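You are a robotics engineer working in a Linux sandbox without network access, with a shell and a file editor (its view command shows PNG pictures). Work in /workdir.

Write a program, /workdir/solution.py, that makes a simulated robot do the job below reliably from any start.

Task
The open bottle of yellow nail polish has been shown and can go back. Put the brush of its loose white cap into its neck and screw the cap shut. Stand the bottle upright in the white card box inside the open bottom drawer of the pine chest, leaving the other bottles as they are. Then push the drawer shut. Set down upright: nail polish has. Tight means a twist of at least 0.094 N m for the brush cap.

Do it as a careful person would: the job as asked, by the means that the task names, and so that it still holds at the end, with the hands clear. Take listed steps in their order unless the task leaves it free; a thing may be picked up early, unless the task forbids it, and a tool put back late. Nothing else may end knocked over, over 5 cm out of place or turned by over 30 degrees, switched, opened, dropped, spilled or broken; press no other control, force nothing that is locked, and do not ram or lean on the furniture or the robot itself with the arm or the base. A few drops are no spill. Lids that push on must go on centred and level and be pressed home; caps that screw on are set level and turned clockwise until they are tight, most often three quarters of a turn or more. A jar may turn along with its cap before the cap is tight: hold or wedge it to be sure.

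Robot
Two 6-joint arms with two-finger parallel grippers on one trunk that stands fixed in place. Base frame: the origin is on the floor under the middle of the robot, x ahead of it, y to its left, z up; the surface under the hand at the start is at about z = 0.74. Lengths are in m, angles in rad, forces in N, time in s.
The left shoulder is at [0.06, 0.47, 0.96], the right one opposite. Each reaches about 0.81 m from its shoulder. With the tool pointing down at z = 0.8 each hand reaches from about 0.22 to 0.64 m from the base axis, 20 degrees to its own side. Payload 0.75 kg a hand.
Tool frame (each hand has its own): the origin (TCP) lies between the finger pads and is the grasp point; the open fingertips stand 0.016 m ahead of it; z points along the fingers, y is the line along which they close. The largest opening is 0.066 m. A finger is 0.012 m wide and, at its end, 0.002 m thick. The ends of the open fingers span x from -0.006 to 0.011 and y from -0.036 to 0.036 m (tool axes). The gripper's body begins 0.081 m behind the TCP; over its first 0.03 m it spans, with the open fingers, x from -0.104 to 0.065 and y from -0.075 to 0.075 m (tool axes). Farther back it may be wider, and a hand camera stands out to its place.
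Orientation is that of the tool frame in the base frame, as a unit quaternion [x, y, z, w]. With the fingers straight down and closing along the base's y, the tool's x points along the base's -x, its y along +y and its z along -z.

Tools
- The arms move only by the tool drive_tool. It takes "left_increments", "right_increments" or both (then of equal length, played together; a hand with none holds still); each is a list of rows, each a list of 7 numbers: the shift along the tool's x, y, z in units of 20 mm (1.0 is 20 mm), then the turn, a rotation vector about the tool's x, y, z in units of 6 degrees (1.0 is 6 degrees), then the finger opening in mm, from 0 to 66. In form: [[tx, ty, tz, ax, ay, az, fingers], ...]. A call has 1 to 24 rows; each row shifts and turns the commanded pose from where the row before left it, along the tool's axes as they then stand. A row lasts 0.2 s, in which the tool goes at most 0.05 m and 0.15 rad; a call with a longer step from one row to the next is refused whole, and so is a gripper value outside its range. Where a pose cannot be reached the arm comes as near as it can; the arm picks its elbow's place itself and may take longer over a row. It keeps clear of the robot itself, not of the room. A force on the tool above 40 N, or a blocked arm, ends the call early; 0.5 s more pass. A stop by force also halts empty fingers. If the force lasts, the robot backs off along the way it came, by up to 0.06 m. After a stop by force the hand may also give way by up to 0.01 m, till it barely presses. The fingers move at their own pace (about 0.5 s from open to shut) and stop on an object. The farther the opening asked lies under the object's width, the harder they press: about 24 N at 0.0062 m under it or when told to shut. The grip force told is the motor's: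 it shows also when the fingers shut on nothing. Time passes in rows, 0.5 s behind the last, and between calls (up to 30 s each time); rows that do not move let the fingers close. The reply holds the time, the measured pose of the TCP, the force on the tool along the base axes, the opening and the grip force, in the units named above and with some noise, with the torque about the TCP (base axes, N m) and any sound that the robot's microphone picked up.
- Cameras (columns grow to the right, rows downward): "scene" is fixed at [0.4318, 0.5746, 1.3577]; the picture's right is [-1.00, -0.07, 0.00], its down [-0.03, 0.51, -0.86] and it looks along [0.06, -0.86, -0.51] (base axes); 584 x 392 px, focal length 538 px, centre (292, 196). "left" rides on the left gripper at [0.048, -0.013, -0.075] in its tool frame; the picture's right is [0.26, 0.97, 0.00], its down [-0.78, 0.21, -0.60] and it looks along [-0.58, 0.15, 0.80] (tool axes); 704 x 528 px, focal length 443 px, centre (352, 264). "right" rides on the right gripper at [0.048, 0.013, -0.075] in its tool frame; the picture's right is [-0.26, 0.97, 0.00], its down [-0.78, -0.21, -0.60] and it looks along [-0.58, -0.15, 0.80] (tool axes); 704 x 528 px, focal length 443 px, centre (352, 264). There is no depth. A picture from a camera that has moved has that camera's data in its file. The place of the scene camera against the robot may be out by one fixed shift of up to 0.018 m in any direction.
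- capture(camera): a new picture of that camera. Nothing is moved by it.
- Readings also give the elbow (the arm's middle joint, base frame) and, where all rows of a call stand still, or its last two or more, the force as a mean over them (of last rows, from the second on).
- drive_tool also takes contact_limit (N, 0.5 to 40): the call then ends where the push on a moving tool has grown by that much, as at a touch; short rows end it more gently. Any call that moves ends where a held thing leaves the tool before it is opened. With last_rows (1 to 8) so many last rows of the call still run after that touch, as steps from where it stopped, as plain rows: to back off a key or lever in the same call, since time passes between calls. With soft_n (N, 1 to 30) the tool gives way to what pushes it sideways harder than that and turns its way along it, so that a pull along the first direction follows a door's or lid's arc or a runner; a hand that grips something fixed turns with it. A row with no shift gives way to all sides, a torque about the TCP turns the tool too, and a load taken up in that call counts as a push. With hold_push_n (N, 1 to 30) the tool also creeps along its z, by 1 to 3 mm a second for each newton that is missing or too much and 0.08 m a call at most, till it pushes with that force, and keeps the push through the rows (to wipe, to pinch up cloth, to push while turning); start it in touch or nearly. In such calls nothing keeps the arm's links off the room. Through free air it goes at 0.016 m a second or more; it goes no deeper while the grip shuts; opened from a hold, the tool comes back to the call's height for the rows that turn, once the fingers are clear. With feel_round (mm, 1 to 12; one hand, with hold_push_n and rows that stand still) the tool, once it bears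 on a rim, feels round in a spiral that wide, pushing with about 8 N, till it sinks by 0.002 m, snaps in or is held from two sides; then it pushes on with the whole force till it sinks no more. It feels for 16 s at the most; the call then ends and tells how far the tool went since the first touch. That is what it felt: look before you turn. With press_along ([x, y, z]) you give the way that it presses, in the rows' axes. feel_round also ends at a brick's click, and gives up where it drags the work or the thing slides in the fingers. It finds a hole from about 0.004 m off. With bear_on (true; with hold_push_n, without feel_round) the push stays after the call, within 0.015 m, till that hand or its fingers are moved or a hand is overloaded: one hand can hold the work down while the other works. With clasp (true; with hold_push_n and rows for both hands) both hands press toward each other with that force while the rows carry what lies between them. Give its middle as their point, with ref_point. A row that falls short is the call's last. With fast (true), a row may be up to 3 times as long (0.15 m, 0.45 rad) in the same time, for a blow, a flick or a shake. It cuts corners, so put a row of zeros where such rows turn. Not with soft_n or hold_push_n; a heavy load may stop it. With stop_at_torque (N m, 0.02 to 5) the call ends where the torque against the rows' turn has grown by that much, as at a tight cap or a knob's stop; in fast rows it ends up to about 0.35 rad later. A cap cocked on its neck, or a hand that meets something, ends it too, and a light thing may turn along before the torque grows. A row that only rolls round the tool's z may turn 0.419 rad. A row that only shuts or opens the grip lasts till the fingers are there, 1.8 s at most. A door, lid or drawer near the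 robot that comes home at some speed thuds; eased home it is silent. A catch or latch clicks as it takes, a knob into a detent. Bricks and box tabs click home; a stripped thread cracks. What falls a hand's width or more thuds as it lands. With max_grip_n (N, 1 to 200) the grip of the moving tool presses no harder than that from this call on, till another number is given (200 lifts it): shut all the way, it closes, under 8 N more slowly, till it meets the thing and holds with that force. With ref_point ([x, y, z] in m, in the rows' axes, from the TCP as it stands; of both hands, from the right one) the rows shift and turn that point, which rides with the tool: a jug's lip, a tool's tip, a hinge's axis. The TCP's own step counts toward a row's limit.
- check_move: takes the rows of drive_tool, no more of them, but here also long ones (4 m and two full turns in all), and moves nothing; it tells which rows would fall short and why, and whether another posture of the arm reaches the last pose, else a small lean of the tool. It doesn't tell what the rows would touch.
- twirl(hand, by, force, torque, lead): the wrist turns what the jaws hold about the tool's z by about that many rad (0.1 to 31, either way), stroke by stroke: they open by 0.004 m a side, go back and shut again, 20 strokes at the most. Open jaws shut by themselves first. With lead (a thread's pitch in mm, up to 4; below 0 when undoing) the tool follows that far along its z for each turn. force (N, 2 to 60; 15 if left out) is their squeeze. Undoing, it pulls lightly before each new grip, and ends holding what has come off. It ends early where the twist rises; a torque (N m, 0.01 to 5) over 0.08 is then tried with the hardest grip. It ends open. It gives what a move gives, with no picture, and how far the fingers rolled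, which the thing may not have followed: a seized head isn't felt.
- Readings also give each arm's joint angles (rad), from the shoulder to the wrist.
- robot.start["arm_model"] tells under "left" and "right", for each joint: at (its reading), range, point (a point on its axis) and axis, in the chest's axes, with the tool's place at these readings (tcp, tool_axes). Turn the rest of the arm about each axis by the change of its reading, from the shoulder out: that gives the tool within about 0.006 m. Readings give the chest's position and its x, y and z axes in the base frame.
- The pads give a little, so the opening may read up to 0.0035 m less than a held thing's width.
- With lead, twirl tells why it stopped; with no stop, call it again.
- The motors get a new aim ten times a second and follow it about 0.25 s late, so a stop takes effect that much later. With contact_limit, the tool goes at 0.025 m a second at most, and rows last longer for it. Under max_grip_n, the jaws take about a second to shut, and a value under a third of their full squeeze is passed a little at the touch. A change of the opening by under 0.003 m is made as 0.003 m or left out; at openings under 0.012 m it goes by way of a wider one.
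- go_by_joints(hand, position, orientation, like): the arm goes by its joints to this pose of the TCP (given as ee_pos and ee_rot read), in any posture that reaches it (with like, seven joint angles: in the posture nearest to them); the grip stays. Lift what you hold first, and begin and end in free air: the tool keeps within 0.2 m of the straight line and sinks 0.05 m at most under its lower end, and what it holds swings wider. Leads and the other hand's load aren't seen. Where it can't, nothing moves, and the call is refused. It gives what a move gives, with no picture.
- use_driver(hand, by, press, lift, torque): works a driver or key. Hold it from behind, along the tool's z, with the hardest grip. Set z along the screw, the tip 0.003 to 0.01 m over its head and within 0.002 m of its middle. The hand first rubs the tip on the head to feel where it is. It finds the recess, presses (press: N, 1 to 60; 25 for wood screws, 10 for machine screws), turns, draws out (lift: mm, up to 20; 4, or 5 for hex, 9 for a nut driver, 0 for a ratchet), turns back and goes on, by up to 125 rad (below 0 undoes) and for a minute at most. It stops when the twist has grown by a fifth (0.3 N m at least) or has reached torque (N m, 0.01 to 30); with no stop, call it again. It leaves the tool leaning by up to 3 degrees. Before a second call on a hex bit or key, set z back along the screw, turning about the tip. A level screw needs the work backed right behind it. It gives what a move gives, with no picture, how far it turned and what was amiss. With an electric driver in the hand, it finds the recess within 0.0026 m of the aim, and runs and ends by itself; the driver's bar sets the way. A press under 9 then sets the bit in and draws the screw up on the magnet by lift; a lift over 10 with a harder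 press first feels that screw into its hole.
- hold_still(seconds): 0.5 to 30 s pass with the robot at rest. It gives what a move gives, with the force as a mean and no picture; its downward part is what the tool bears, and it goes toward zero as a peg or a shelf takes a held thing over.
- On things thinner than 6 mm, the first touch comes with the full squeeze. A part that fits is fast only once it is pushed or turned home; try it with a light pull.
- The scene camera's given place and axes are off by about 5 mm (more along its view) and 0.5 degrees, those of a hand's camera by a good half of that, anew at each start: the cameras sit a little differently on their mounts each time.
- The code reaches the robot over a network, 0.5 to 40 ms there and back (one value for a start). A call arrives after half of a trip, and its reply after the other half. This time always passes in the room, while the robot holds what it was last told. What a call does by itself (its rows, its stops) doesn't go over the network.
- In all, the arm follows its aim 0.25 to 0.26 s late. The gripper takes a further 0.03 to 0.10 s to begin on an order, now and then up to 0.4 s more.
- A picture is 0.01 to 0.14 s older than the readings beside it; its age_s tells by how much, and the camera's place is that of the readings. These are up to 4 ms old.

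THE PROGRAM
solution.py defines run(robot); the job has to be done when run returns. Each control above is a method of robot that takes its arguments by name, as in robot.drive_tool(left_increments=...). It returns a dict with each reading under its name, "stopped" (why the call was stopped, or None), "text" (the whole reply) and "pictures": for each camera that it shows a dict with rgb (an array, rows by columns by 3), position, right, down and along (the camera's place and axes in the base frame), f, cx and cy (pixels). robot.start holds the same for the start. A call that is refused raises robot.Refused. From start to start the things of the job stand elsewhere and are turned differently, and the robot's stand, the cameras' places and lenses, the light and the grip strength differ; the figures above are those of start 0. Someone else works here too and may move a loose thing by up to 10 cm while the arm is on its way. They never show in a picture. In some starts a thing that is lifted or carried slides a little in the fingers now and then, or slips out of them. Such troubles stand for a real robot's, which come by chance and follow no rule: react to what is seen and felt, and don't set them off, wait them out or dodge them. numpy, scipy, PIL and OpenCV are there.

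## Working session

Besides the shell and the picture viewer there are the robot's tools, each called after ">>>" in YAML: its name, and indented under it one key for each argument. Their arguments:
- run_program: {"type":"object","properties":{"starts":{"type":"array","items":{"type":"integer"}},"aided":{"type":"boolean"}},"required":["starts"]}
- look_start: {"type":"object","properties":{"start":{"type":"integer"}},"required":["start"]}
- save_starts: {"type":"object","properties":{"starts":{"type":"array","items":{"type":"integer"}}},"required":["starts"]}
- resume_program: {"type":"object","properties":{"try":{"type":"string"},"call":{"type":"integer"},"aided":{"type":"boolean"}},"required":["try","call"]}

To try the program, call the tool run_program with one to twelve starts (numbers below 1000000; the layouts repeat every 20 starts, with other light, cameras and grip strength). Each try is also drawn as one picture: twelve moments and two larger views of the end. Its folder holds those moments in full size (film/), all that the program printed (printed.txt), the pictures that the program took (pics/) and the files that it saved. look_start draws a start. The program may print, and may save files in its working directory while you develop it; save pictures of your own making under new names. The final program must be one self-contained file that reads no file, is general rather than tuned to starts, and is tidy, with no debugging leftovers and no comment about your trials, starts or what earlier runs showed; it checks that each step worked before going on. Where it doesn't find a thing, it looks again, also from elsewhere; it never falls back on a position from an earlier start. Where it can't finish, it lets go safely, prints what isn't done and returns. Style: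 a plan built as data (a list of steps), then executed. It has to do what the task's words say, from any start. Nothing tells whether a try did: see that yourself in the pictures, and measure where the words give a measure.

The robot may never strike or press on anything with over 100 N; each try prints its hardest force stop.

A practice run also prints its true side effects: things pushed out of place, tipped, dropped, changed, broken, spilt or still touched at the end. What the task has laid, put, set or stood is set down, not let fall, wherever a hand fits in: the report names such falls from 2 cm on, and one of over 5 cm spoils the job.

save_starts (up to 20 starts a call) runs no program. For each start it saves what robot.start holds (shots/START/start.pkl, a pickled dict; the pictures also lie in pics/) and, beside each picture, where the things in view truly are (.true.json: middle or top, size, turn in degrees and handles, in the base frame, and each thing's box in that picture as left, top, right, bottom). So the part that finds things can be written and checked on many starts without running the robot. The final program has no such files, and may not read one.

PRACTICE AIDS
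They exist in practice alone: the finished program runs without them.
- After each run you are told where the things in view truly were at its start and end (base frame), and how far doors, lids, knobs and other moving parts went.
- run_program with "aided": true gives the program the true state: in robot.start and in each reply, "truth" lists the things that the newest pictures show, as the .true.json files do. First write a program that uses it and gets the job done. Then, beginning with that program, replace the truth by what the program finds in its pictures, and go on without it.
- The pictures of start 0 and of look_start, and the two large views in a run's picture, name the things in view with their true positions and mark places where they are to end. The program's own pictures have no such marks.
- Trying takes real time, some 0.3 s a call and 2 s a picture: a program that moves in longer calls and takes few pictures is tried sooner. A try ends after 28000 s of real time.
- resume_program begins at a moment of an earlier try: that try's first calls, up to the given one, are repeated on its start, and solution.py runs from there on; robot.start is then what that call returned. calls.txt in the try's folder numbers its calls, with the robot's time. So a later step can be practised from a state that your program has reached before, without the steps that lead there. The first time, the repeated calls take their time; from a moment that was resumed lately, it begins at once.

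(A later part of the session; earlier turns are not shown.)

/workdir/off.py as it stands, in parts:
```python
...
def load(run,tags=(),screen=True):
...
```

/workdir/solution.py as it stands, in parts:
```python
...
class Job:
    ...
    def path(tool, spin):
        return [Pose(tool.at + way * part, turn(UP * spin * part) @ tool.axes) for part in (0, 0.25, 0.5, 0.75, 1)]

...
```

>>> run_program:
  starts: [212,213,214,215,216,217,218,219,220,221,222,223]

```text
start 212: the program ran to its end; ended at 534 s after 300 calls; force stops 0; side effects: none; picture: runs/044_start212/film.png
truly, at the start (base frame, m): nail polish bottle middle [0.327, -0.074, 0.765], turned 49.0 degrees; white card box top [0.535, -0.202, 0.802], turned -93.0 degrees; bottom drawer middle [0.643, -0.248, 0.831], slid to 0.253 (shut 0.0, open 0.27); brush cap middle [0.33, 0.0, 0.769], turned -90.0 degrees; swatch plate middle [0.45, 0.04, 0.745], turned -90.0 degrees; brush cap middle [0.552, -0.125, 0.84], turned -94.0 degrees; brush cap middle [0.545, -0.362, 0.836], turned -60.0 degrees; brush cap middle [0.517, -0.279, 0.84], turned -94.0 degrees; buffing block middle [0.53, 0.04, 0.752], turned -86.0 degrees; brush cap middle [0.545, -0.271, 0.84], turned -94.0 degrees; brush cap middle [0.594, -0.362, 0.833], turned -90.0 degrees; nail polish bottle middle [0.545, -0.362, 0.823], turned -60.0 degrees; brush cap middle [0.581, -0.319, 0.833], turned -120.0 degrees; nail polish bottle middle [0.517, -0.279, 0.827], turned -94.0 degrees; brush cap middle [0.589, -0.294, 0.833], turned -50.0 degrees; brush cap middle [0.616, -0.122, 0.843], turned -70.0 degrees
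truly, at the end (base frame, m): nail polish bottle middle [0.792, -0.181, 0.827], turned -99.0 degrees; bottom drawer middle [0.896, -0.248, 0.831], slid to -0.0 (shut 0.0, open 0.27); nail dryer middle [0.572, 0.24, 0.802], turned -90.0 degrees; practice nail middle [0.46, -0.5, 0.753], turned -90.0 degrees; swatch plate middle [0.45, 0.04, 0.745], turned -90.0 degrees; brush cap middle [0.57, -0.495, 0.78], turned -90.0 degrees; nail dryer switch middle [0.605, 0.19, 0.758], turned to -11.0 degrees (shut -11.0, open 11.0); practice nail middle [0.46, -0.56, 0.753], turned -90.0 degrees; buffing block middle [0.53, 0.04, 0.752], turned -86.0 degrees; top coat bottle middle [0.57, -0.495, 0.765], turned -90.0 degrees
truly, parts that move: bottom drawer slides from 0 (shut) to 270 (open) mm: 253 at the start, -0 to 253 on the way, -0 at the end; dryer fan turns from 0 (shut) to 360 (open) degrees: 0 at the start, 0 to 0 on the way, 0 at the end; nail dryer switch turns from -11 (shut) to 11 (open) degrees: -11 at the start, -11 to -11 on the way, -11 at the end
The bottle is shut tight and stands in the card box, and the drawer is shut.

start 213: the program ran to its end; ended at 474 s after 253 calls; force stops 0; side effects: none; picture: runs/044_start213/film.png
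truly, at the start (base frame, m): nail polish bottle middle [0.29, -0.136, 0.765], turned -179.0 degrees; white card box top [0.535, -0.252, 0.802], turned -93.0 degrees; bottom drawer middle [0.643, -0.298, 0.831], slid to 0.253 (shut 0.0, open 0.27); brush cap middle [0.33, -0.05, 0.769], turned -90.0 degrees; brush cap middle [0.517, -0.329, 0.84], turned -94.0 degrees; brush cap middle [0.545, -0.412, 0.836], turned -60.0 degrees; brush cap middle [0.545, -0.321, 0.84], turned -94.0 degrees; nail polish bottle middle [0.517, -0.329, 0.827], turned -94.0 degrees; swatch plate middle [0.45, -0.01, 0.745], turned -90.0 degrees; brush cap middle [0.581, -0.369, 0.833], turned -120.0 degrees; nail polish bottle middle [0.545, -0.412, 0.823], turned -60.0 degrees; brush cap middle [0.594, -0.412, 0.833], turned -90.0 degrees; brush cap middle [0.592, -0.316, 0.843], turned -98.0 degrees; brush cap middle [0.589, -0.344, 0.833], turned -50.0 degrees; nail polish bottle middle [0.545, -0.321, 0.827], turned -94.0 degrees; brush cap middle [0.607, -0.363, 0.833], turned -90.0 degrees
truly, at the end (base frame, m): nail polish bottle middle [0.794, -0.233, 0.827], turned 80.0 degrees; bottom drawer middle [0.896, -0.298, 0.831], slid to -0.0 (shut 0.0, open 0.27); nail dryer middle [0.572, 0.19, 0.802], turned -90.0 degrees; practice nail middle [0.46, -0.55, 0.753], turned -90.0 degrees; nail dryer switch middle [0.605, 0.14, 0.758], turned to -11.0 degrees (shut -11.0, open 11.0); swatch plate middle [0.45, -0.01, 0.745], turned -90.0 degrees; brush cap middle [0.57, -0.545, 0.78], turned -90.0 degrees
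truly, parts that move: bottom drawer slides from 0 (shut) to 270 (open) mm: 253 at the start, -0 to 253 on the way, -0 at the end; mix key slides from 0 (shut) to 2 (open) mm: -0 at the start, -0 to -0 on the way, -0 at the end; nail dryer switch turns from -11 (shut) to 11 (open) degrees: -11 at the start, -11 to -11 on the way, -11 at the end; dryer fan turns from 0 (shut) to 360 (open) degrees: 0 at the start, 0 to 0 on the way, 0 at the end
The bottle is shut tight and stands in the card box, and the drawer is shut.

start 214: the program ran to its end; ended at 664 s after 348 calls; force stops 0; side effects: none; picture: runs/044_start214/film.png
truly, at the start (base frame, m): nail polish bottle middle [0.21, -0.057, 0.765], turned 48.0 degrees; white card box top [0.535, -0.202, 0.802], turned -93.0 degrees; bottom drawer middle [0.643, -0.248, 0.831], slid to 0.253 (shut 0.0, open 0.27); brush cap middle [0.33, 0.0, 0.769], turned -90.0 degrees; brush cap middle [0.517, -0.279, 0.84], turned -94.0 degrees; brush cap middle [0.545, -0.271, 0.84], turned -94.0 degrees; brush cap middle [0.545, -0.362, 0.836], turned -60.0 degrees; nail polish bottle middle [0.517, -0.279, 0.827], turned -94.0 degrees; brush cap middle [0.581, -0.319, 0.833], turned -120.0 degrees; brush cap middle [0.592, -0.266, 0.843], turned -98.0 degrees; nail polish bottle middle [0.545, -0.271, 0.827], turned -94.0 degrees; brush cap middle [0.589, -0.294, 0.833], turned -50.0 degrees; nail polish bottle middle [0.545, -0.362, 0.823], turned -60.0 degrees; brush cap middle [0.594, -0.362, 0.833], turned -90.0 degrees; brush cap middle [0.605, -0.239, 0.843], turned -90.0 degrees; brush cap middle [0.595, -0.211, 0.843], turned -80.0 degrees
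truly, at the end (base frame, m): nail polish bottle middle [0.794, -0.176, 0.827], turned -100.0 degrees; bottom drawer middle [0.896, -0.248, 0.831], slid to -0.0 (shut 0.0, open 0.27); nail dryer middle [0.572, 0.24, 0.802], turned -90.0 degrees; practice nail middle [0.46, -0.5, 0.753], turned -90.0 degrees; swatch plate middle [0.45, 0.04, 0.745], turned -90.0 degrees; brush cap middle [0.57, -0.495, 0.78], turned -90.0 degrees; practice nail middle [0.46, -0.56, 0.753], turned -90.0 degrees; buffing block middle [0.53, 0.04, 0.752], turned -86.0 degrees; top coat bottle middle [0.57, -0.495, 0.765], turned -90.0 degrees
truly, parts that move: bottom drawer slides from 0 (shut) to 270 (open) mm: 253 at the start, -0 to 253 on the way, -0 at the end; mix key slides from 0 (shut) to 2 (open) mm: -0 at the start, -0 to -0 on the way, -0 at the end; nail dryer switch turns from -11 (shut) to 11 (open) degrees: -11 at the start, -11 to -11 on the way, -11 at the end
Could not set the cap on the neck: the bottle is not seen where it should be
Could not push the drawer shut: the drawer's front is not flush with the chest
The bottle is shut tight and stands in the card box, and the drawer is shut.

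start 215: the program ran to its end; ended at 570 s after 321 calls; force stops 0; side effects: none; picture: runs/044_start215/film.png
truly, at the start (base frame, m): nail polish bottle middle [0.413, -0.04, 0.765], turned -56.0 degrees; white card box top [0.535, -0.202, 0.802], turned -93.0 degrees; bottom drawer middle [0.643, -0.248, 0.831], slid to 0.253 (shut 0.0, open 0.27); brush cap middle [0.517, -0.279, 0.84], turned -94.0 degrees; brush cap middle [0.33, 0.0, 0.769], turned -90.0 degrees; brush cap middle [0.545, -0.271, 0.84], turned -94.0 degrees; nail polish bottle middle [0.517, -0.279, 0.827], turned -94.0 degrees; nail polish bottle middle [0.545, -0.271, 0.827], turned -94.0 degrees; brush cap middle [0.552, -0.125, 0.84], turned -94.0 degrees; brush cap middle [0.545, -0.362, 0.836], turned -60.0 degrees; card box middle [0.535, -0.202, 0.818], turned -93.0 degrees; brush cap middle [0.592, -0.266, 0.843], turned -98.0 degrees; brush cap middle [0.595, -0.211, 0.843], turned -80.0 degrees; brush cap middle [0.589, -0.294, 0.833], turned -50.0 degrees; brush cap middle [0.581, -0.319, 0.833], turned -120.0 degrees; brush cap middle [0.605, -0.239, 0.843], turned -90.0 degrees
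truly, at the end (base frame, m): nail polish bottle middle [0.793, -0.18, 0.827], turned 169.0 degrees; bottom drawer middle [0.896, -0.248, 0.831], slid to -0.0 (shut 0.0, open 0.27); nail dryer middle [0.572, 0.24, 0.802], turned -90.0 degrees; practice nail middle [0.46, -0.5, 0.753], turned -90.0 degrees; swatch plate middle [0.45, 0.04, 0.745], turned -90.0 degrees; brush cap middle [0.57, -0.495, 0.78], turned -90.0 degrees; nail dryer switch middle [0.605, 0.19, 0.758], turned to -11.0 degrees (shut -11.0, open 11.0); practice nail middle [0.46, -0.56, 0.753], turned -90.0 degrees; buffing block middle [0.53, 0.04, 0.752], turned -86.0 degrees; top coat bottle middle [0.57, -0.495, 0.765], turned -90.0 degrees
truly, parts that move: bottom drawer slides from 0 (shut) to 270 (open) mm: 253 at the start, -0 to 253 on the way, -0 at the end; nail dryer switch turns from -11 (shut) to 11 (open) degrees: -11 at the start, -11 to -11 on the way, -11 at the end
The bottle is shut tight and stands in the card box, and the drawer is shut.

start 216: the program ran to its end; ended at 510 s after 268 calls; force stops 0; side effects: none; picture: runs/044_start216/film.png
truly, at the start (base frame, m): nail polish bottle middle [0.346, 0.025, 0.765], turned -104.0 degrees; white card box top [0.485, -0.202, 0.802], turned -93.0 degrees; bottom drawer middle [0.593, -0.248, 0.831], slid to 0.253 (shut 0.0, open 0.27); brush cap middle [0.467, -0.279, 0.84], turned -94.0 degrees; brush cap middle [0.28, 0.0, 0.769], turned -90.0 degrees; brush cap middle [0.495, -0.271, 0.84], turned -94.0 degrees; brush cap middle [0.495, -0.362, 0.836], turned -60.0 degrees; nail polish bottle middle [0.467, -0.279, 0.827], turned -94.0 degrees; swatch plate middle [0.4, 0.04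, 0.745], turned -90.0 degrees; brush cap middle [0.531, -0.319, 0.833], turned -120.0 degrees; brush cap middle [0.542, -0.266, 0.843], turned -98.0 degrees; nail polish bottle middle [0.495, -0.271, 0.827], turned -94.0 degrees; brush cap middle [0.539, -0.294, 0.833], turned -50.0 degrees; nail polish bottle middle [0.495, -0.362, 0.823], turned -60.0 degrees; buffing block middle [0.48, 0.04, 0.752], turned -86.0 degrees; brush cap middle [0.544, -0.362, 0.833], turned -90.0 degrees
truly, at the end (base frame, m): nail polish bottle middle [0.744, -0.187, 0.827], turned 80.0 degrees; bottom drawer middle [0.846, -0.248, 0.831], slid to -0.0 (shut 0.0, open 0.27); nail dryer middle [0.522, 0.24, 0.802], turned -90.0 degrees; nail dryer switch middle [0.555, 0.19, 0.758], turned to -11.0 degrees (shut -11.0, open 11.0); practice nail middle [0.41, -0.5, 0.753], turned -90.0 degrees; swatch plate middle [0.4, 0.04, 0.745], turned -90.0 degrees; brush cap middle [0.52, -0.495, 0.78], turned -90.0 degrees; buffing block middle [0.48, 0.04, 0.752], turned -86.0 degrees; top coat bottle middle [0.52, -0.495, 0.765], turned -90.0 degrees; practice nail middle [0.41, -0.56, 0.753], turned -90.0 degrees; brush cap middle [0.59, -0.495, 0.78], turned -90.0 degrees
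truly, parts that move: bottom drawer slides from 0 (shut) to 270 (open) mm: 253 at the start, -0 to 253 on the way, -0 at the end; mix key slides from 0 (shut) to 2 (open) mm: -0 at the start, -0 to -0 on the way, -0 at the end; dryer fan turns from 0 (shut) to 360 (open) degrees: 0 at the start, 0 to 0 on the way, 0 at the end; nail dryer switch turns from -11 (shut) to 11 (open) degrees: -11 at the start, -11 to -11 on the way, -11 at the end
The bottle is shut tight and stands in the card box, and the drawer is shut.

start 217: the program ran to its end; ended at 502 s after 267 calls; force stops 0; side effects: none; picture: runs/044_start217/film.png
truly, at the start (base frame, m): nail polish bottle middle [0.347, -0.137, 0.765], turned 20.0 degrees; bottom drawer middle [0.643, -0.248, 0.831], slid to 0.253 (shut 0.0, open 0.27); brush cap middle [0.517, -0.279, 0.84], turned -94.0 degrees; brush cap middle [0.545, -0.362, 0.836], turned -60.0 degrees; brush cap middle [0.545, -0.271, 0.84], turned -94.0 degrees; nail polish bottle middle [0.517, -0.279, 0.827], turned -94.0 degrees; brush cap middle [0.581, -0.319, 0.833], turned -120.0 degrees; brush cap middle [0.33, 0.0, 0.769], turned -90.0 degrees; nail polish bottle middle [0.545, -0.362, 0.823], turned -60.0 degrees; brush cap middle [0.594, -0.362, 0.833], turned -90.0 degrees; brush cap middle [0.592, -0.266, 0.843], turned -98.0 degrees; brush cap middle [0.589, -0.294, 0.833], turned -50.0 degrees; nail polish bottle middle [0.545, -0.271, 0.827], turned -94.0 degrees; brush cap middle [0.607, -0.313, 0.833], turned -90.0 degrees; nail polish bottle middle [0.581, -0.319, 0.822], turned -120.0 degrees; brush cap middle [0.605, -0.239, 0.843], turned -90.0 degrees
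truly, at the end (base frame, m): nail polish bottle middle [0.792, -0.18, 0.827], turned -99.0 degrees; bottom drawer middle [0.896, -0.248, 0.831], slid to -0.0 (shut 0.0, open 0.27); nail dryer middle [0.572, 0.24, 0.802], turned -90.0 degrees; practice nail middle [0.46, -0.5, 0.753], turned -90.0 degrees; swatch plate middle [0.45, 0.04, 0.745], turned -90.0 degrees; brush cap middle [0.57, -0.495, 0.78], turned -90.0 degrees; nail dryer switch middle [0.605, 0.19, 0.758], turned to -11.0 degrees (shut -11.0, open 11.0); practice nail middle [0.46, -0.56, 0.753], turned -90.0 degrees; top coat bottle middle [0.57, -0.495, 0.765], turned -90.0 degrees; buffing block middle [0.53, 0.04, 0.752], turned -86.0 degrees
truly, parts that move: bottom drawer slides from 0 (shut) to 270 (open) mm: 253 at the start, -0 to 253 on the way, -0 at the end; mix key slides from 0 (shut) to 2 (open) mm: -0 at the start, -0 to -0 on the way, -0 at the end; nail dryer switch turns from -11 (shut) to 11 (open) degrees: -11 at the start, -11 to -11 on the way, -11 at the end
The bottle is shut tight and stands in the card box, and the drawer is shut.

start 218: the program ran to its end; ended at 468 s after 243 calls; force stops 0; side effects: none; picture: runs/044_start218/film.png
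truly, at the start (base frame, m): nail polish bottle middle [0.275, -0.115, 0.765], turned 179.0 degrees; bottom drawer middle [0.593, -0.248, 0.831], slid to 0.253 (shut 0.0, open 0.27); brush cap middle [0.467, -0.279, 0.84], turned -94.0 degrees; brush cap middle [0.495, -0.271, 0.84], turned -94.0 degrees; brush cap middle [0.495, -0.362, 0.836], turned -60.0 degrees; brush cap middle [0.28, 0.0, 0.769], turned -90.0 degrees; nail polish bottle middle [0.467, -0.279, 0.827], turned -94.0 degrees; brush cap middle [0.531, -0.319, 0.833], turned -120.0 degrees; brush cap middle [0.542, -0.266, 0.843], turned -98.0 degrees; nail polish bottle middle [0.495, -0.271, 0.827], turned -94.0 degrees; brush cap middle [0.539, -0.294, 0.833], turned -50.0 degrees; nail polish bottle middle [0.495, -0.362, 0.823], turned -60.0 degrees; brush cap middle [0.544, -0.362, 0.833], turned -90.0 degrees; swatch plate middle [0.4, 0.04, 0.745], turned -90.0 degrees; brush cap middle [0.555, -0.239, 0.843], turned -90.0 degrees; brush cap middle [0.557, -0.313, 0.833], turned -90.0 degrees
truly, at the end (base frame, m): nail polish bottle middle [0.743, -0.182, 0.827], turned 171.0 degrees; bottom drawer middle [0.846, -0.248, 0.831], slid to -0.0 (shut 0.0, open 0.27); nail dryer middle [0.522, 0.24, 0.802], turned -90.0 degrees; practice nail middle [0.41, -0.5, 0.753], turned -90.0 degrees; nail dryer switch middle [0.555, 0.19, 0.758], turned to -11.0 degrees (shut -11.0, open 11.0); swatch plate middle [0.4, 0.04, 0.745], turned -90.0 degrees; brush cap middle [0.52, -0.495, 0.78], turned -90.0 degrees; buffing block middle [0.48, 0.04, 0.752], turned -86.0 degrees; practice nail middle [0.41, -0.56, 0.753], turned -90.0 degrees; top coat bottle middle [0.52, -0.495, 0.765],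 turned -90.0 degrees; brush cap middle [0.59, -0.495, 0.78], turned -90.0 degrees
truly, parts that move: bottom drawer slides from 0 (shut) to 270 (open) mm: 253 at the start, -0 to 253 on the way, -0 at the end; mix key slides from 0 (shut) to 2 (open) mm: -0 at the start, -0 to -0 on the way, -0 at the end; dryer fan turns from 0 (shut) to 360 (open) degrees: 0 at the start, 0 to 0 on the way, 0 at the end; nail dryer switch turns from -11 (shut) to 11 (open) degrees: -11 at the start, -11 to -11 on the way, -11 at the end
The bottle is shut tight and stands in the card box, and the drawer is shut.

start 219: the program ran to its end; ended at 493 s after 260 calls; force stops 0; side effects: none; picture: runs/044_start219/film.png
truly, at the start (base frame, m): nail polish bottle middle [0.245, -0.128, 0.765], turned -109.0 degrees; bottom drawer middle [0.643, -0.298, 0.831], slid to 0.253 (shut 0.0, open 0.27); brush cap middle [0.33, -0.05, 0.769], turned -90.0 degrees; swatch plate middle [0.45, -0.01, 0.745], turned -90.0 degrees; brush cap middle [0.517, -0.329, 0.84], turned -94.0 degrees; brush cap middle [0.545, -0.412, 0.836], turned -60.0 degrees; brush cap middle [0.545, -0.321, 0.84], turned -94.0 degrees; nail polish bottle middle [0.517, -0.329, 0.827], turned -94.0 degrees; brush cap middle [0.581, -0.369, 0.833], turned -120.0 degrees; nail polish bottle middle [0.545, -0.412, 0.823], turned -60.0 degrees; buffing block middle [0.53, -0.01, 0.752], turned -86.0 degrees; brush cap middle [0.594, -0.412, 0.833], turned -90.0 degrees; brush cap middle [0.592, -0.316, 0.843], turned -98.0 degrees; brush cap middle [0.589, -0.344, 0.833], turned -50.0 degrees; nail polish bottle middle [0.545, -0.321, 0.827], turned -94.0 degrees; brush cap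 middle [0.607, -0.363, 0.833], turned -90.0 degrees
truly, at the end (base frame, m): nail polish bottle middle [0.791, -0.232, 0.827], turned -10.0 degrees; bottom drawer middle [0.896, -0.298, 0.831], slid to -0.0 (shut 0.0, open 0.27); nail dryer middle [0.572, 0.19, 0.802], turned -90.0 degrees; practice nail middle [0.46, -0.55, 0.753], turned -90.0 degrees; nail dryer switch middle [0.605, 0.14, 0.758], turned to -11.0 degrees (shut -11.0, open 11.0); swatch plate middle [0.45, -0.01, 0.745], turned -90.0 degrees; brush cap middle [0.57, -0.545, 0.78], turned -90.0 degrees
truly, parts that move: bottom drawer slides from 0 (shut) to 270 (open) mm: 253 at the start, -0 to 253 on the way, -0 at the end; mix key slides from 0 (shut) to 2 (open) mm: -0 at the start, -0 to -0 on the way, -0 at the end; nail dryer switch turns from -11 (shut) to 11 (open) degrees: -11 at the start, -11 to -11 on the way, -11 at the end
The bottle is shut tight and stands in the card box, and the drawer is shut.

start 220: the program ran to its end; ended at 490 s after 263 calls; force stops 0; side effects: none; picture: runs/044_start220/film.png
truly, at the start (base frame, m): nail polish bottle middle [0.3, -0.036, 0.765], turned 10.0 degrees; white card box top [0.536, -0.202, 0.802], turned -93.0 degrees; bottom drawer middle [0.643, -0.247, 0.831], slid to 0.253 (shut 0.0, open 0.27); brush cap middle [0.33, 0.0, 0.769], turned -90.0 degrees; brush cap middle [0.517, -0.279, 0.84], turned -94.0 degrees; swatch plate middle [0.45, 0.04, 0.745], turned -90.0 degrees; brush cap middle [0.545, -0.362, 0.836], turned -60.0 degrees; brush cap middle [0.545, -0.271, 0.84], turned -94.0 degrees; brush cap middle [0.552, -0.125, 0.84], turned -94.0 degrees; nail polish bottle middle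 [0.517, -0.279, 0.827], turned -94.0 degrees; buffing block middle [0.53, 0.04, 0.752], turned -86.0 degrees; nail polish bottle middle [0.545, -0.362, 0.823], turned -60.0 degrees; brush cap middle [0.581, -0.319, 0.833], turned -120.0 degrees; brush cap middle [0.594, -0.362, 0.833], turned -90.0 degrees; nail polish bottle middle [0.545, -0.271, 0.827], turned -94.0 degrees; brush cap middle [0.589, -0.294, 0.833], turned -50.0 degrees
truly, at the end (base frame, m): nail polish bottle middle [0.792, -0.185, 0.827], turned 170.0 degrees; bottom drawer middle [0.896, -0.247, 0.831], slid to -0.0 (shut 0.0, open 0.27); nail dryer middle [0.572, 0.24, 0.802], turned -90.0 degrees; practice nail middle [0.46, -0.5, 0.753], turned -90.0 degrees; swatch plate middle [0.45, 0.04, 0.745], turned -90.0 degrees; brush cap middle [0.57, -0.495, 0.78], turned -90.0 degrees; nail dryer switch middle [0.605, 0.19, 0.758], turned to -11.0 degrees (shut -11.0, open 11.0); practice nail middle [0.46, -0.56, 0.753], turned -90.0 degrees; buffing block middle [0.53, 0.04, 0.752], turned -86.0 degrees; top coat bottle middle [0.57, -0.495, 0.765], turned -90.0 degrees
truly, parts that move: bottom drawer slides from 0 (shut) to 270 (open) mm: 253 at the start, -0 to 253 on the way, -0 at the end; mix key slides from 0 (shut) to 2 (open) mm: -0 at the start, -0 to -0 on the way, -0 at the end; nail dryer switch turns from -11 (shut) to 11 (open) degrees: -11 at the start, -11 to -11 on the way, -11 at the end
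Could not put the brush into the neck: the bottle is not seen where it should be
The bottle is shut tight and stands in the card box, and the drawer is shut.

start 221: the program ran to its end; ended at 591 s after 333 calls; force stops 0; side effects: none; picture: runs/044_start221/film.png
truly, at the start (base frame, m): nail polish bottle middle [0.233, -0.009, 0.765], turned 99.0 degrees; white card box top [0.535, -0.202, 0.802], turned -93.0 degrees; bottom drawer middle [0.643, -0.248, 0.831], slid to 0.253 (shut 0.0, open 0.27); brush cap middle [0.517, -0.279, 0.84], turned -94.0 degrees; brush cap middle [0.545, -0.271, 0.84], turned -94.0 degrees; brush cap middle [0.33, 0.0, 0.769], turned -90.0 degrees; nail polish bottle middle [0.517, -0.279, 0.827], turned -94.0 degrees; brush cap middle [0.545, -0.362, 0.836], turned -60.0 degrees; nail polish bottle middle [0.545, -0.271, 0.827], turned -94.0 degrees; brush cap middle [0.592, -0.266, 0.843], turned -98.0 degrees; brush cap middle [0.581, -0.319, 0.833], turned -120.0 degrees; brush cap middle [0.589, -0.294, 0.833], turned -50.0 degrees; brush cap middle [0.595, -0.211, 0.843], turned -80.0 degrees; nail polish bottle middle [0.545, -0.362, 0.823], turned -60.0 degrees; brush cap middle [0.605, -0.239, 0.843], turned -90.0 degrees; card box middle [0.535, -0.202, 0.818], turned -93.0 degrees
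truly, at the end (base frame, m): nail polish bottle middle [0.793, -0.177, 0.827], turned -13.0 degrees; bottom drawer middle [0.896, -0.248, 0.831], slid to -0.0 (shut 0.0, open 0.27); nail dryer middle [0.572, 0.24, 0.802], turned -90.0 degrees; practice nail middle [0.46, -0.5, 0.753], turned -90.0 degrees; swatch plate middle [0.45, 0.04, 0.745], turned -90.0 degrees; nail dryer switch middle [0.605, 0.19, 0.758], turned to -11.0 degrees (shut -11.0, open 11.0); brush cap middle [0.57, -0.495, 0.78], turned -90.0 degrees; practice nail middle [0.46, -0.56, 0.753], turned -90.0 degrees; buffing block middle [0.53, 0.04, 0.752], turned -86.0 degrees; top coat bottle middle [0.57, -0.495, 0.765], turned -90.0 degrees
truly, parts that move: bottom drawer slides from 0 (shut) to 270 (open) mm: 253 at the start, -0 to 253 on the way, -0 at the end; mix key slides from 0 (shut) to 2 (open) mm: -0 at the start, -0 to -0 on the way, -0 at the end; nail dryer switch turns from -11 (shut) to 11 (open) degrees: -11 at the start, -11 to -11 on the way, -11 at the end
The bottle is shut tight and stands in the card box, and the drawer is shut.

start 222: the program ran to its end; ended at 587 s after 328 calls; force stops 0; side effects: none; picture: runs/044_start222/film.png
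truly, at the start (base frame, m): nail polish bottle middle [0.275, 0.09, 0.765], turned 34.0 degrees; white card box top [0.485, -0.152, 0.802], turned -93.0 degrees; bottom drawer middle [0.593, -0.198, 0.831], slid to 0.253 (shut 0.0, open 0.27); brush cap middle [0.28, 0.05, 0.769], turned -90.0 degrees; brush cap middle [0.467, -0.229, 0.84], turned -94.0 degrees; brush cap middle [0.495, -0.221, 0.84], turned -94.0 degrees; swatch plate middle [0.4, 0.09, 0.745], turned -90.0 degrees; brush cap middle [0.495, -0.312, 0.836], turned -60.0 degrees; nail polish bottle middle [0.467, -0.229, 0.827], turned -94.0 degrees; buffing block middle [0.48, 0.09, 0.752], turned -86.0 degrees; brush cap middle [0.542, -0.216, 0.843], turned -98.0 degrees; nail polish bottle middle [0.495, -0.221, 0.827], turned -94.0 degrees; brush cap middle [0.531, -0.269, 0.833], turned -120.0 degrees; brush cap middle [0.539, -0.244, 0.833], turned -50.0 degrees; brush cap middle [0.545, -0.161, 0.843], turned -80.0 degrees; brush cap middle [0.555, -0.189, 0.843], turned -90.0 degrees
truly, at the end (base frame, m): nail polish bottle middle [0.742, -0.138, 0.827], turned -100.0 degrees; bottom drawer middle [0.846, -0.198, 0.831], slid to -0.0 (shut 0.0, open 0.27); nail dryer middle [0.522, 0.29, 0.802], turned -90.0 degrees; swatch plate middle [0.4, 0.09, 0.745], turned -90.0 degrees; practice nail middle [0.41, -0.45, 0.753], turned -90.0 degrees; brush cap middle [0.52, -0.445, 0.78], turned -90.0 degrees; buffing block middle [0.48, 0.09, 0.752], turned -86.0 degrees; practice nail middle [0.41, -0.51, 0.753], turned -90.0 degrees; top coat bottle middle [0.52, -0.445, 0.765], turned -90.0 degrees; brush cap middle [0.59, -0.445, 0.78], turned -90.0 degrees; practice nail middle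 [0.41, -0.57, 0.753], turned -90.0 degrees; gel polish bottle middle [0.59, -0.445, 0.765], turned -90.0 degrees
truly, parts that move: bottom drawer slides from 0 (shut) to 270 (open) mm: 253 at the start, -0 to 253 on the way, -0 at the end; mix key slides from 0 (shut) to 2 (open) mm: -0 at the start, -0 to -0 on the way, -0 at the end; dryer fan turns from 0 (shut) to 360 (open) degrees: 0 at the start, 0 to 0 on the way, 0 at the end; nail dryer switch turns from -11 (shut) to 11 (open) degrees: -11 at the start, -11 to -11 on the way, -11 at the end
Could not put the brush into the neck: the bottle is not seen where it should be
The bottle is shut tight and stands in the card box, and the drawer is shut.

start 223: the program ran to its end; ended at 872 s after 546 calls; force stops 0; side effects: none; picture: runs/044_start223/film.png
truly, at the start (base frame, m): nail polish bottle middle [0.323, -0.094, 0.765], turned 22.0 degrees; white card box top [0.486, -0.202, 0.802], turned -93.0 degrees; bottom drawer middle [0.593, -0.247, 0.831], slid to 0.253 (shut 0.0, open 0.27); brush cap middle [0.28, 0.0, 0.769], turned -90.0 degrees; brush cap middle [0.502, -0.125, 0.84], turned -94.0 degrees; brush cap middle [0.467, -0.279, 0.84], turned -94.0 degrees; brush cap middle [0.495, -0.362, 0.836], turned -60.0 degrees; swatch plate middle [0.4, 0.04, 0.745], turned -90.0 degrees; nail polish bottle middle [0.502, -0.125, 0.827], turned -94.0 degrees; brush cap middle [0.495, -0.271, 0.84], turned -94.0 degrees; nail polish bottle middle [0.467, -0.279, 0.827], turned -94.0 degrees; buffing block middle [0.48, 0.04, 0.752], turned -86.0 degrees; nail polish bottle middle [0.495, -0.362, 0.823], turned -60.0 degrees; brush cap middle [0.566, -0.122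, 0.843], turned -70.0 degrees; brush cap middle [0.531, -0.319, 0.833], turned -120.0 degrees; brush cap middle [0.551, -0.153, 0.843], turned -105.0 degrees
truly, at the end (base frame, m): nail polish bottle middle [0.742, -0.178, 0.827], turned 82.0 degrees; bottom drawer middle [0.846, -0.247, 0.831], slid to -0.0 (shut 0.0, open 0.27); brush cap middle [0.44, 0.365, 0.779], turned -90.0 degrees; brush cap middle [0.41, 0.42, 0.779], turned -90.0 degrees; settled polish bottle middle [0.44, 0.365, 0.765], turned -90.0 degrees; settled polish bottle middle [0.41, 0.42, 0.765], turned -90.0 degrees; face cloth middle [0.252, 0.538, 0.743], its own corners [[0.13, 0.64, 0.744], [0.148, 0.424, 0.743], [0.367, 0.44, 0.743], [0.35, 0.657, 0.743]], 100% lying open; nail dryer middle [0.522, 0.24, 0.802], turned -90.0 degrees; mix key middle [0.523, 0.436, 0.78], slid to -0.0 (shut 0.0, open 0.002); nail dryer switch middle [0.555, 0.19, 0.758], turned to -11.0 degrees (shut -11.0, open 11.0); swatch plate middle [0.4, 0.04, 0.745], turned -90.0 degrees; mixer cup middle [0.582, 0.46, 0.796], turned to 0.0 degrees (shut 0.0, open 360.0); polish mixer middle [0.57, 0.46, 0.761], turned -90.0 degrees; buffing block middle [0.48, 0.04, 0.752], turned -86.0 degrees
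truly, parts that move: bottom drawer slides from 0 (shut) to 270 (open) mm: 253 at the start, -0 to 253 on the way, -0 at the end; mix key slides from 0 (shut) to 2 (open) mm: -0 at the start, -0 to -0 on the way, -0 at the end; dryer fan turns from 0 (shut) to 360 (open) degrees: 0 at the start, 0 to 0 on the way, 0 at the end; nail dryer switch turns from -11 (shut) to 11 (open) degrees: -11 at the start, -11 to -11 on the way, -11 at the end; mixer cup turns from 0 (shut) to 360 (open) degrees: 0 at the start, 0 to 0 on the way, 0 at the end
Could not set the cap on the neck: the bottle is not seen where it should be
Could not set the cap on the neck: the bottle is not seen where it should be
Could not set the cap on the neck: the cap does not settle on the thread
Could not set the cap on the neck: the cap is not seen where it should be
Could not lift the bottle: stopped in row 6 (right hand): the held thing left the tool; the commanded pose is now the measured one
The bottle is shut tight and stands in the card box, and the drawer is shut.
```

View /workdir/runs/044_start223/film.png

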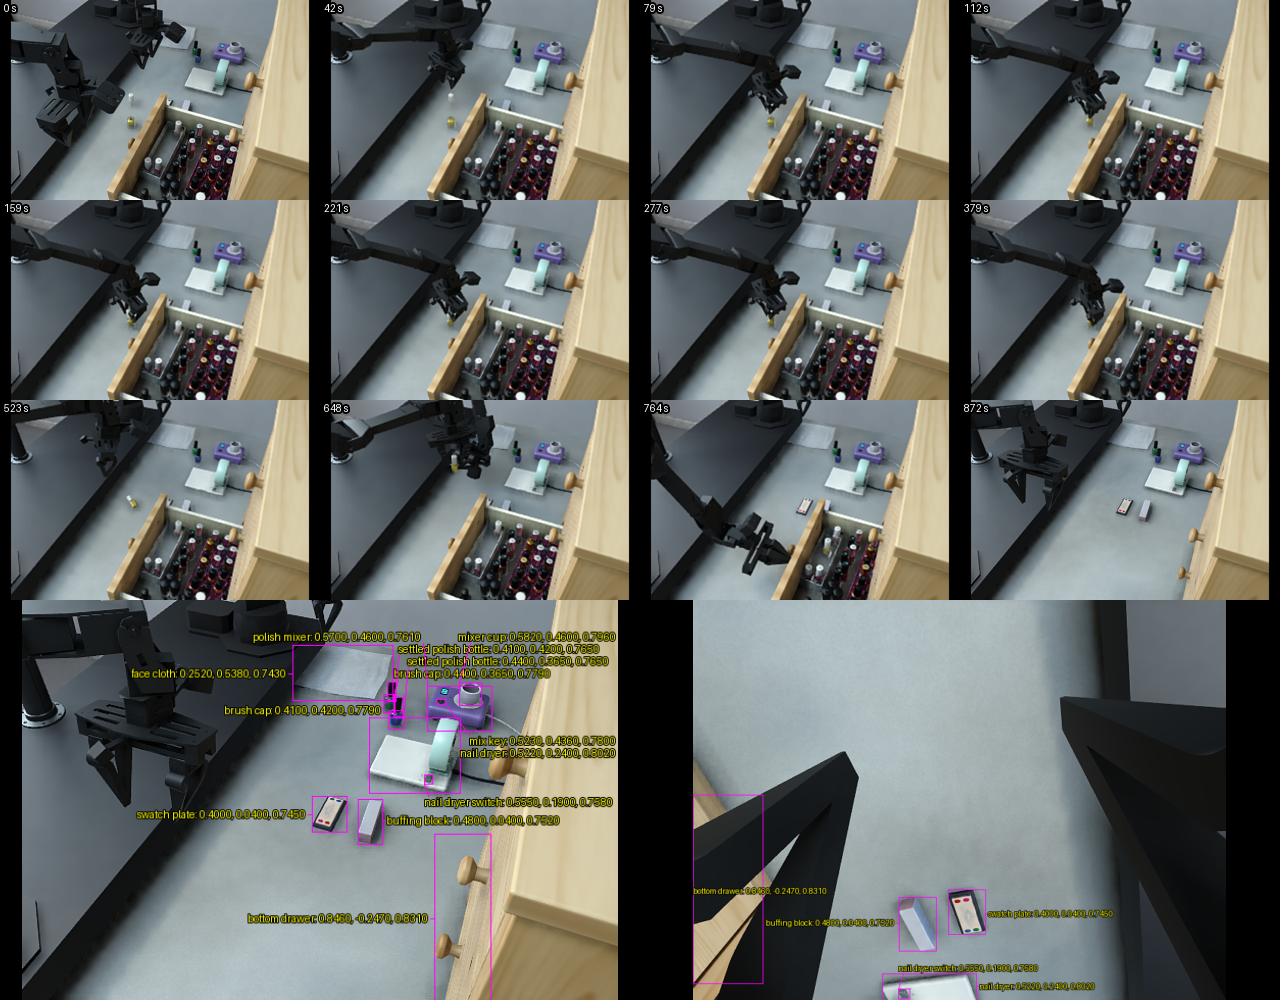

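```bash
cd /workdir && cmp solution.py old/solution_044.py && python - <<'E'
import glob,cv2,numpy as np,os,json
tiles=[]
for s in range(212,224):
    d=f'runs/044_start{s}/pics'
    fs=sorted(glob.glob(d+'/*_right.png'),key=lambda f:int(os.path.basename(f).split('_')[0]))
    # last right picture whose camera is over the drawer, looking down
    pick=None
    for f in fs:
        j=json.load(open(f[:-4]+'.json'))
        if j['position'][0]>0.42 and j['position'][2]<1.03 and j['along'][2]<-0.6: pick=f
    im=cv2.imread(pick)[60:460,130:600]
    cv2.putText(im,f'{s} {os.path.basename(pick)[:3]}',(5,25),0,0.8,(0,0,255),2)
    tiles.append(cv2.resize(im,None,fx=0.8,fy=0.8,interpolation=cv2.INTER_AREA))
cv2.imwrite('v/berths.png',np.vstack([np.hstack(tiles[i:i+4]) for i in (0,4,8)]))
E
```

```text
(no output)
```

View /workdir/v/berths.png

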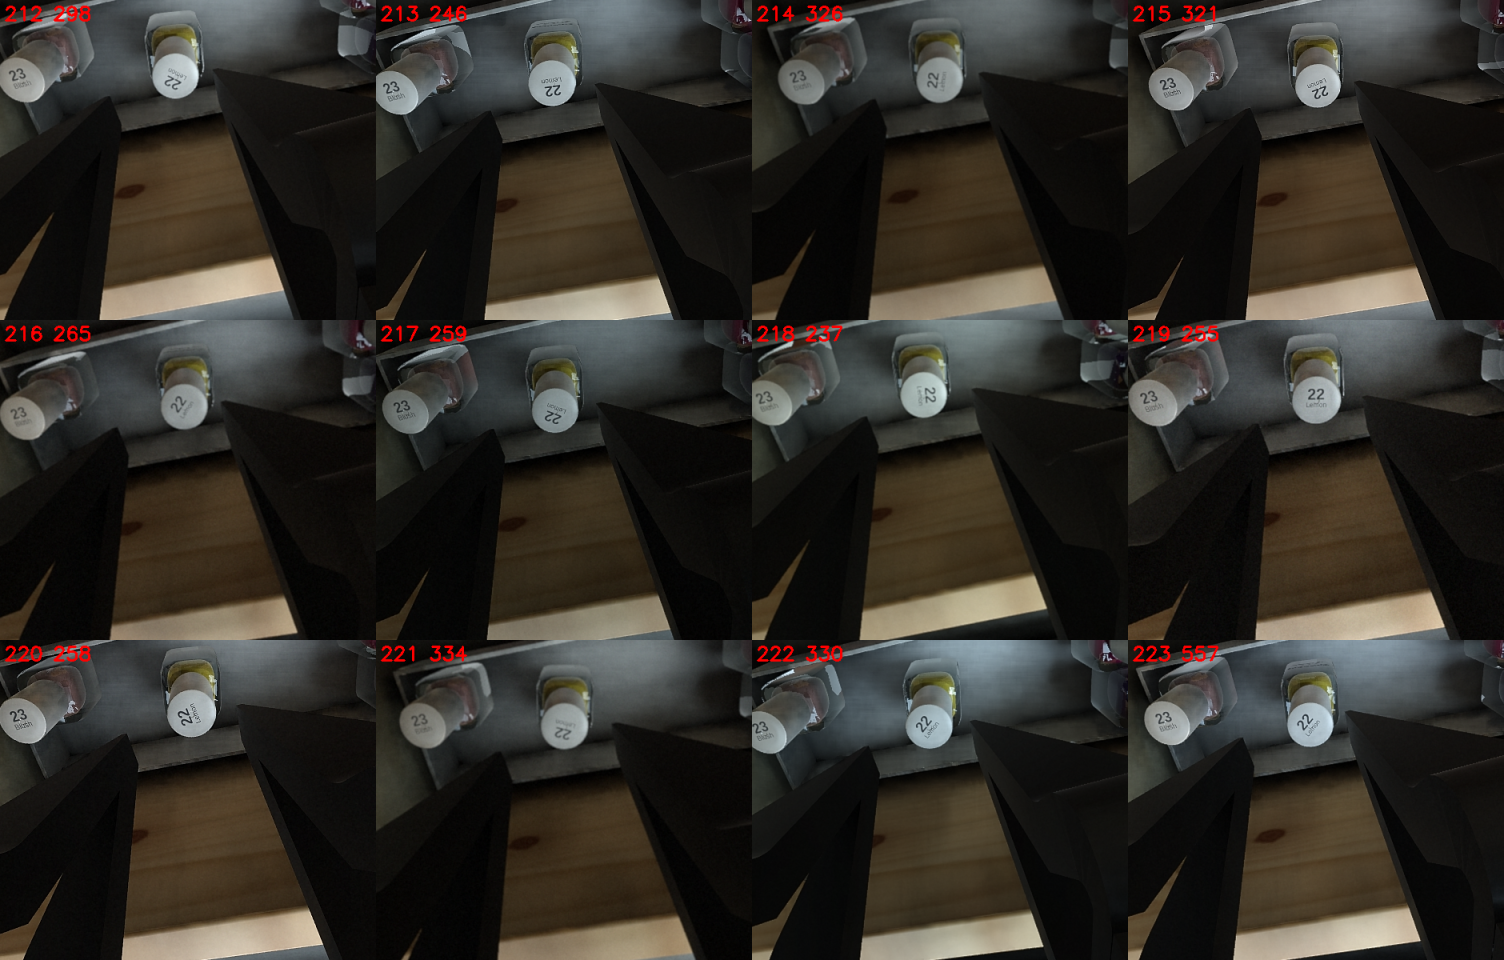

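```bash
cd /workdir && grep -n "open(\|pickle\|truth\|import " solution.py | grep -v is_open; grep -n "#" solution.py | cut -c1-140 | head -50; cat runs/044_start2*/printed.txt | sort | uniq -c
```

```text
5:import itertools
6:from collections import Counter, namedtuple
7:from contextlib import suppress
9:import cv2
10:import numpy as np
11:from scipy import ndimage
12:from scipy.spatial.transform import Rotation
29:# ---------------------------------------------------------------- geometry
104:# ---------------------------------------------------------------- fitting outlines to pictures
246:# ---------------------------------------------------------------- the things, and how they look
248:# The pose of the cap is at the middle of its top, that of the bottle at the middle of its foot, that of the box at the
249:# middle of its rim, and that of the drawer at the middle of its front's upper outer edge, with x into the chest.
421:# ---------------------------------------------------------------- the arms
426:LEAST_BEND = 0.72                           # at a straighter elbow the joints' friction reads as a great force
695:# ---------------------------------------------------------------- seeing and handling
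697:CAP_GRIP = 10.0                             # the grasp point, below the cap's top
698:BODY_GRIP, SIDE_GRIP = 33.0, 18.0           # the same above the bottle's foot, for a hand from above and from the side
700:HOVER = TABLE + 125                         # from here up the gripper's body passes over the drawer
701:REACH, FULL_REACH = 570, 595                # from the shoulder, for a hand pointing down: over the bottle, and at the table
702:PLATE = upright([0, 0, TABLE]), (180, 800, 97)    # the robot's own base, with the margin that the arms keep from it
703:OFFER, SIDE = np.array([300.0, 0, 980]), 1.4      # where the left hand is offered the bottle, and the side it comes from
704:WRIST_LEVEL = 0.6, 0.6, 2.5, 0.8, -1.4, 0         # the right arm's posture, roughly, with the fingers pointing ahead
713:        self.worker = self.right            # the hand that has the cap in its care
715:        self.held = None                    # the cap's pose in that hand, while it is there
716:        self.capped = False                 # the cap is on the bottle
717:        self.screwed = False                # and so far down the thread that it cannot come off
718:        self.fallen = False                 # the cap lies on its side, with the bottle if it is on that
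719:        self.aloft = False                  # the bottle has been lifted off the table
1037:# ---------------------------------------------------------------- the steps
1400:# ---------------------------------------------------------------- the plan
1438:# After a setback the work is taken up again at the last step, up to the failed one, that can start from how things are.
1463:SETBACKS = Trouble, ValueError, IndexError, cv2.error       # an outline that cannot be fitted at all is one, too
      1 Could not lift the bottle: stopped in row 6 (right hand): the held thing left the tool; the commanded pose is now the measured one
      1 Could not push the drawer shut: the drawer's front is not flush with the chest
      2 Could not put the brush into the neck: the bottle is not seen where it should be
      3 Could not set the cap on the neck: the bottle is not seen where it should be
      1 Could not set the cap on the neck: the cap does not settle on the thread
      1 Could not set the cap on the neck: the cap is not seen where it should be
     12 The bottle is shut tight and stands in the card box, and the drawer is shut.
```

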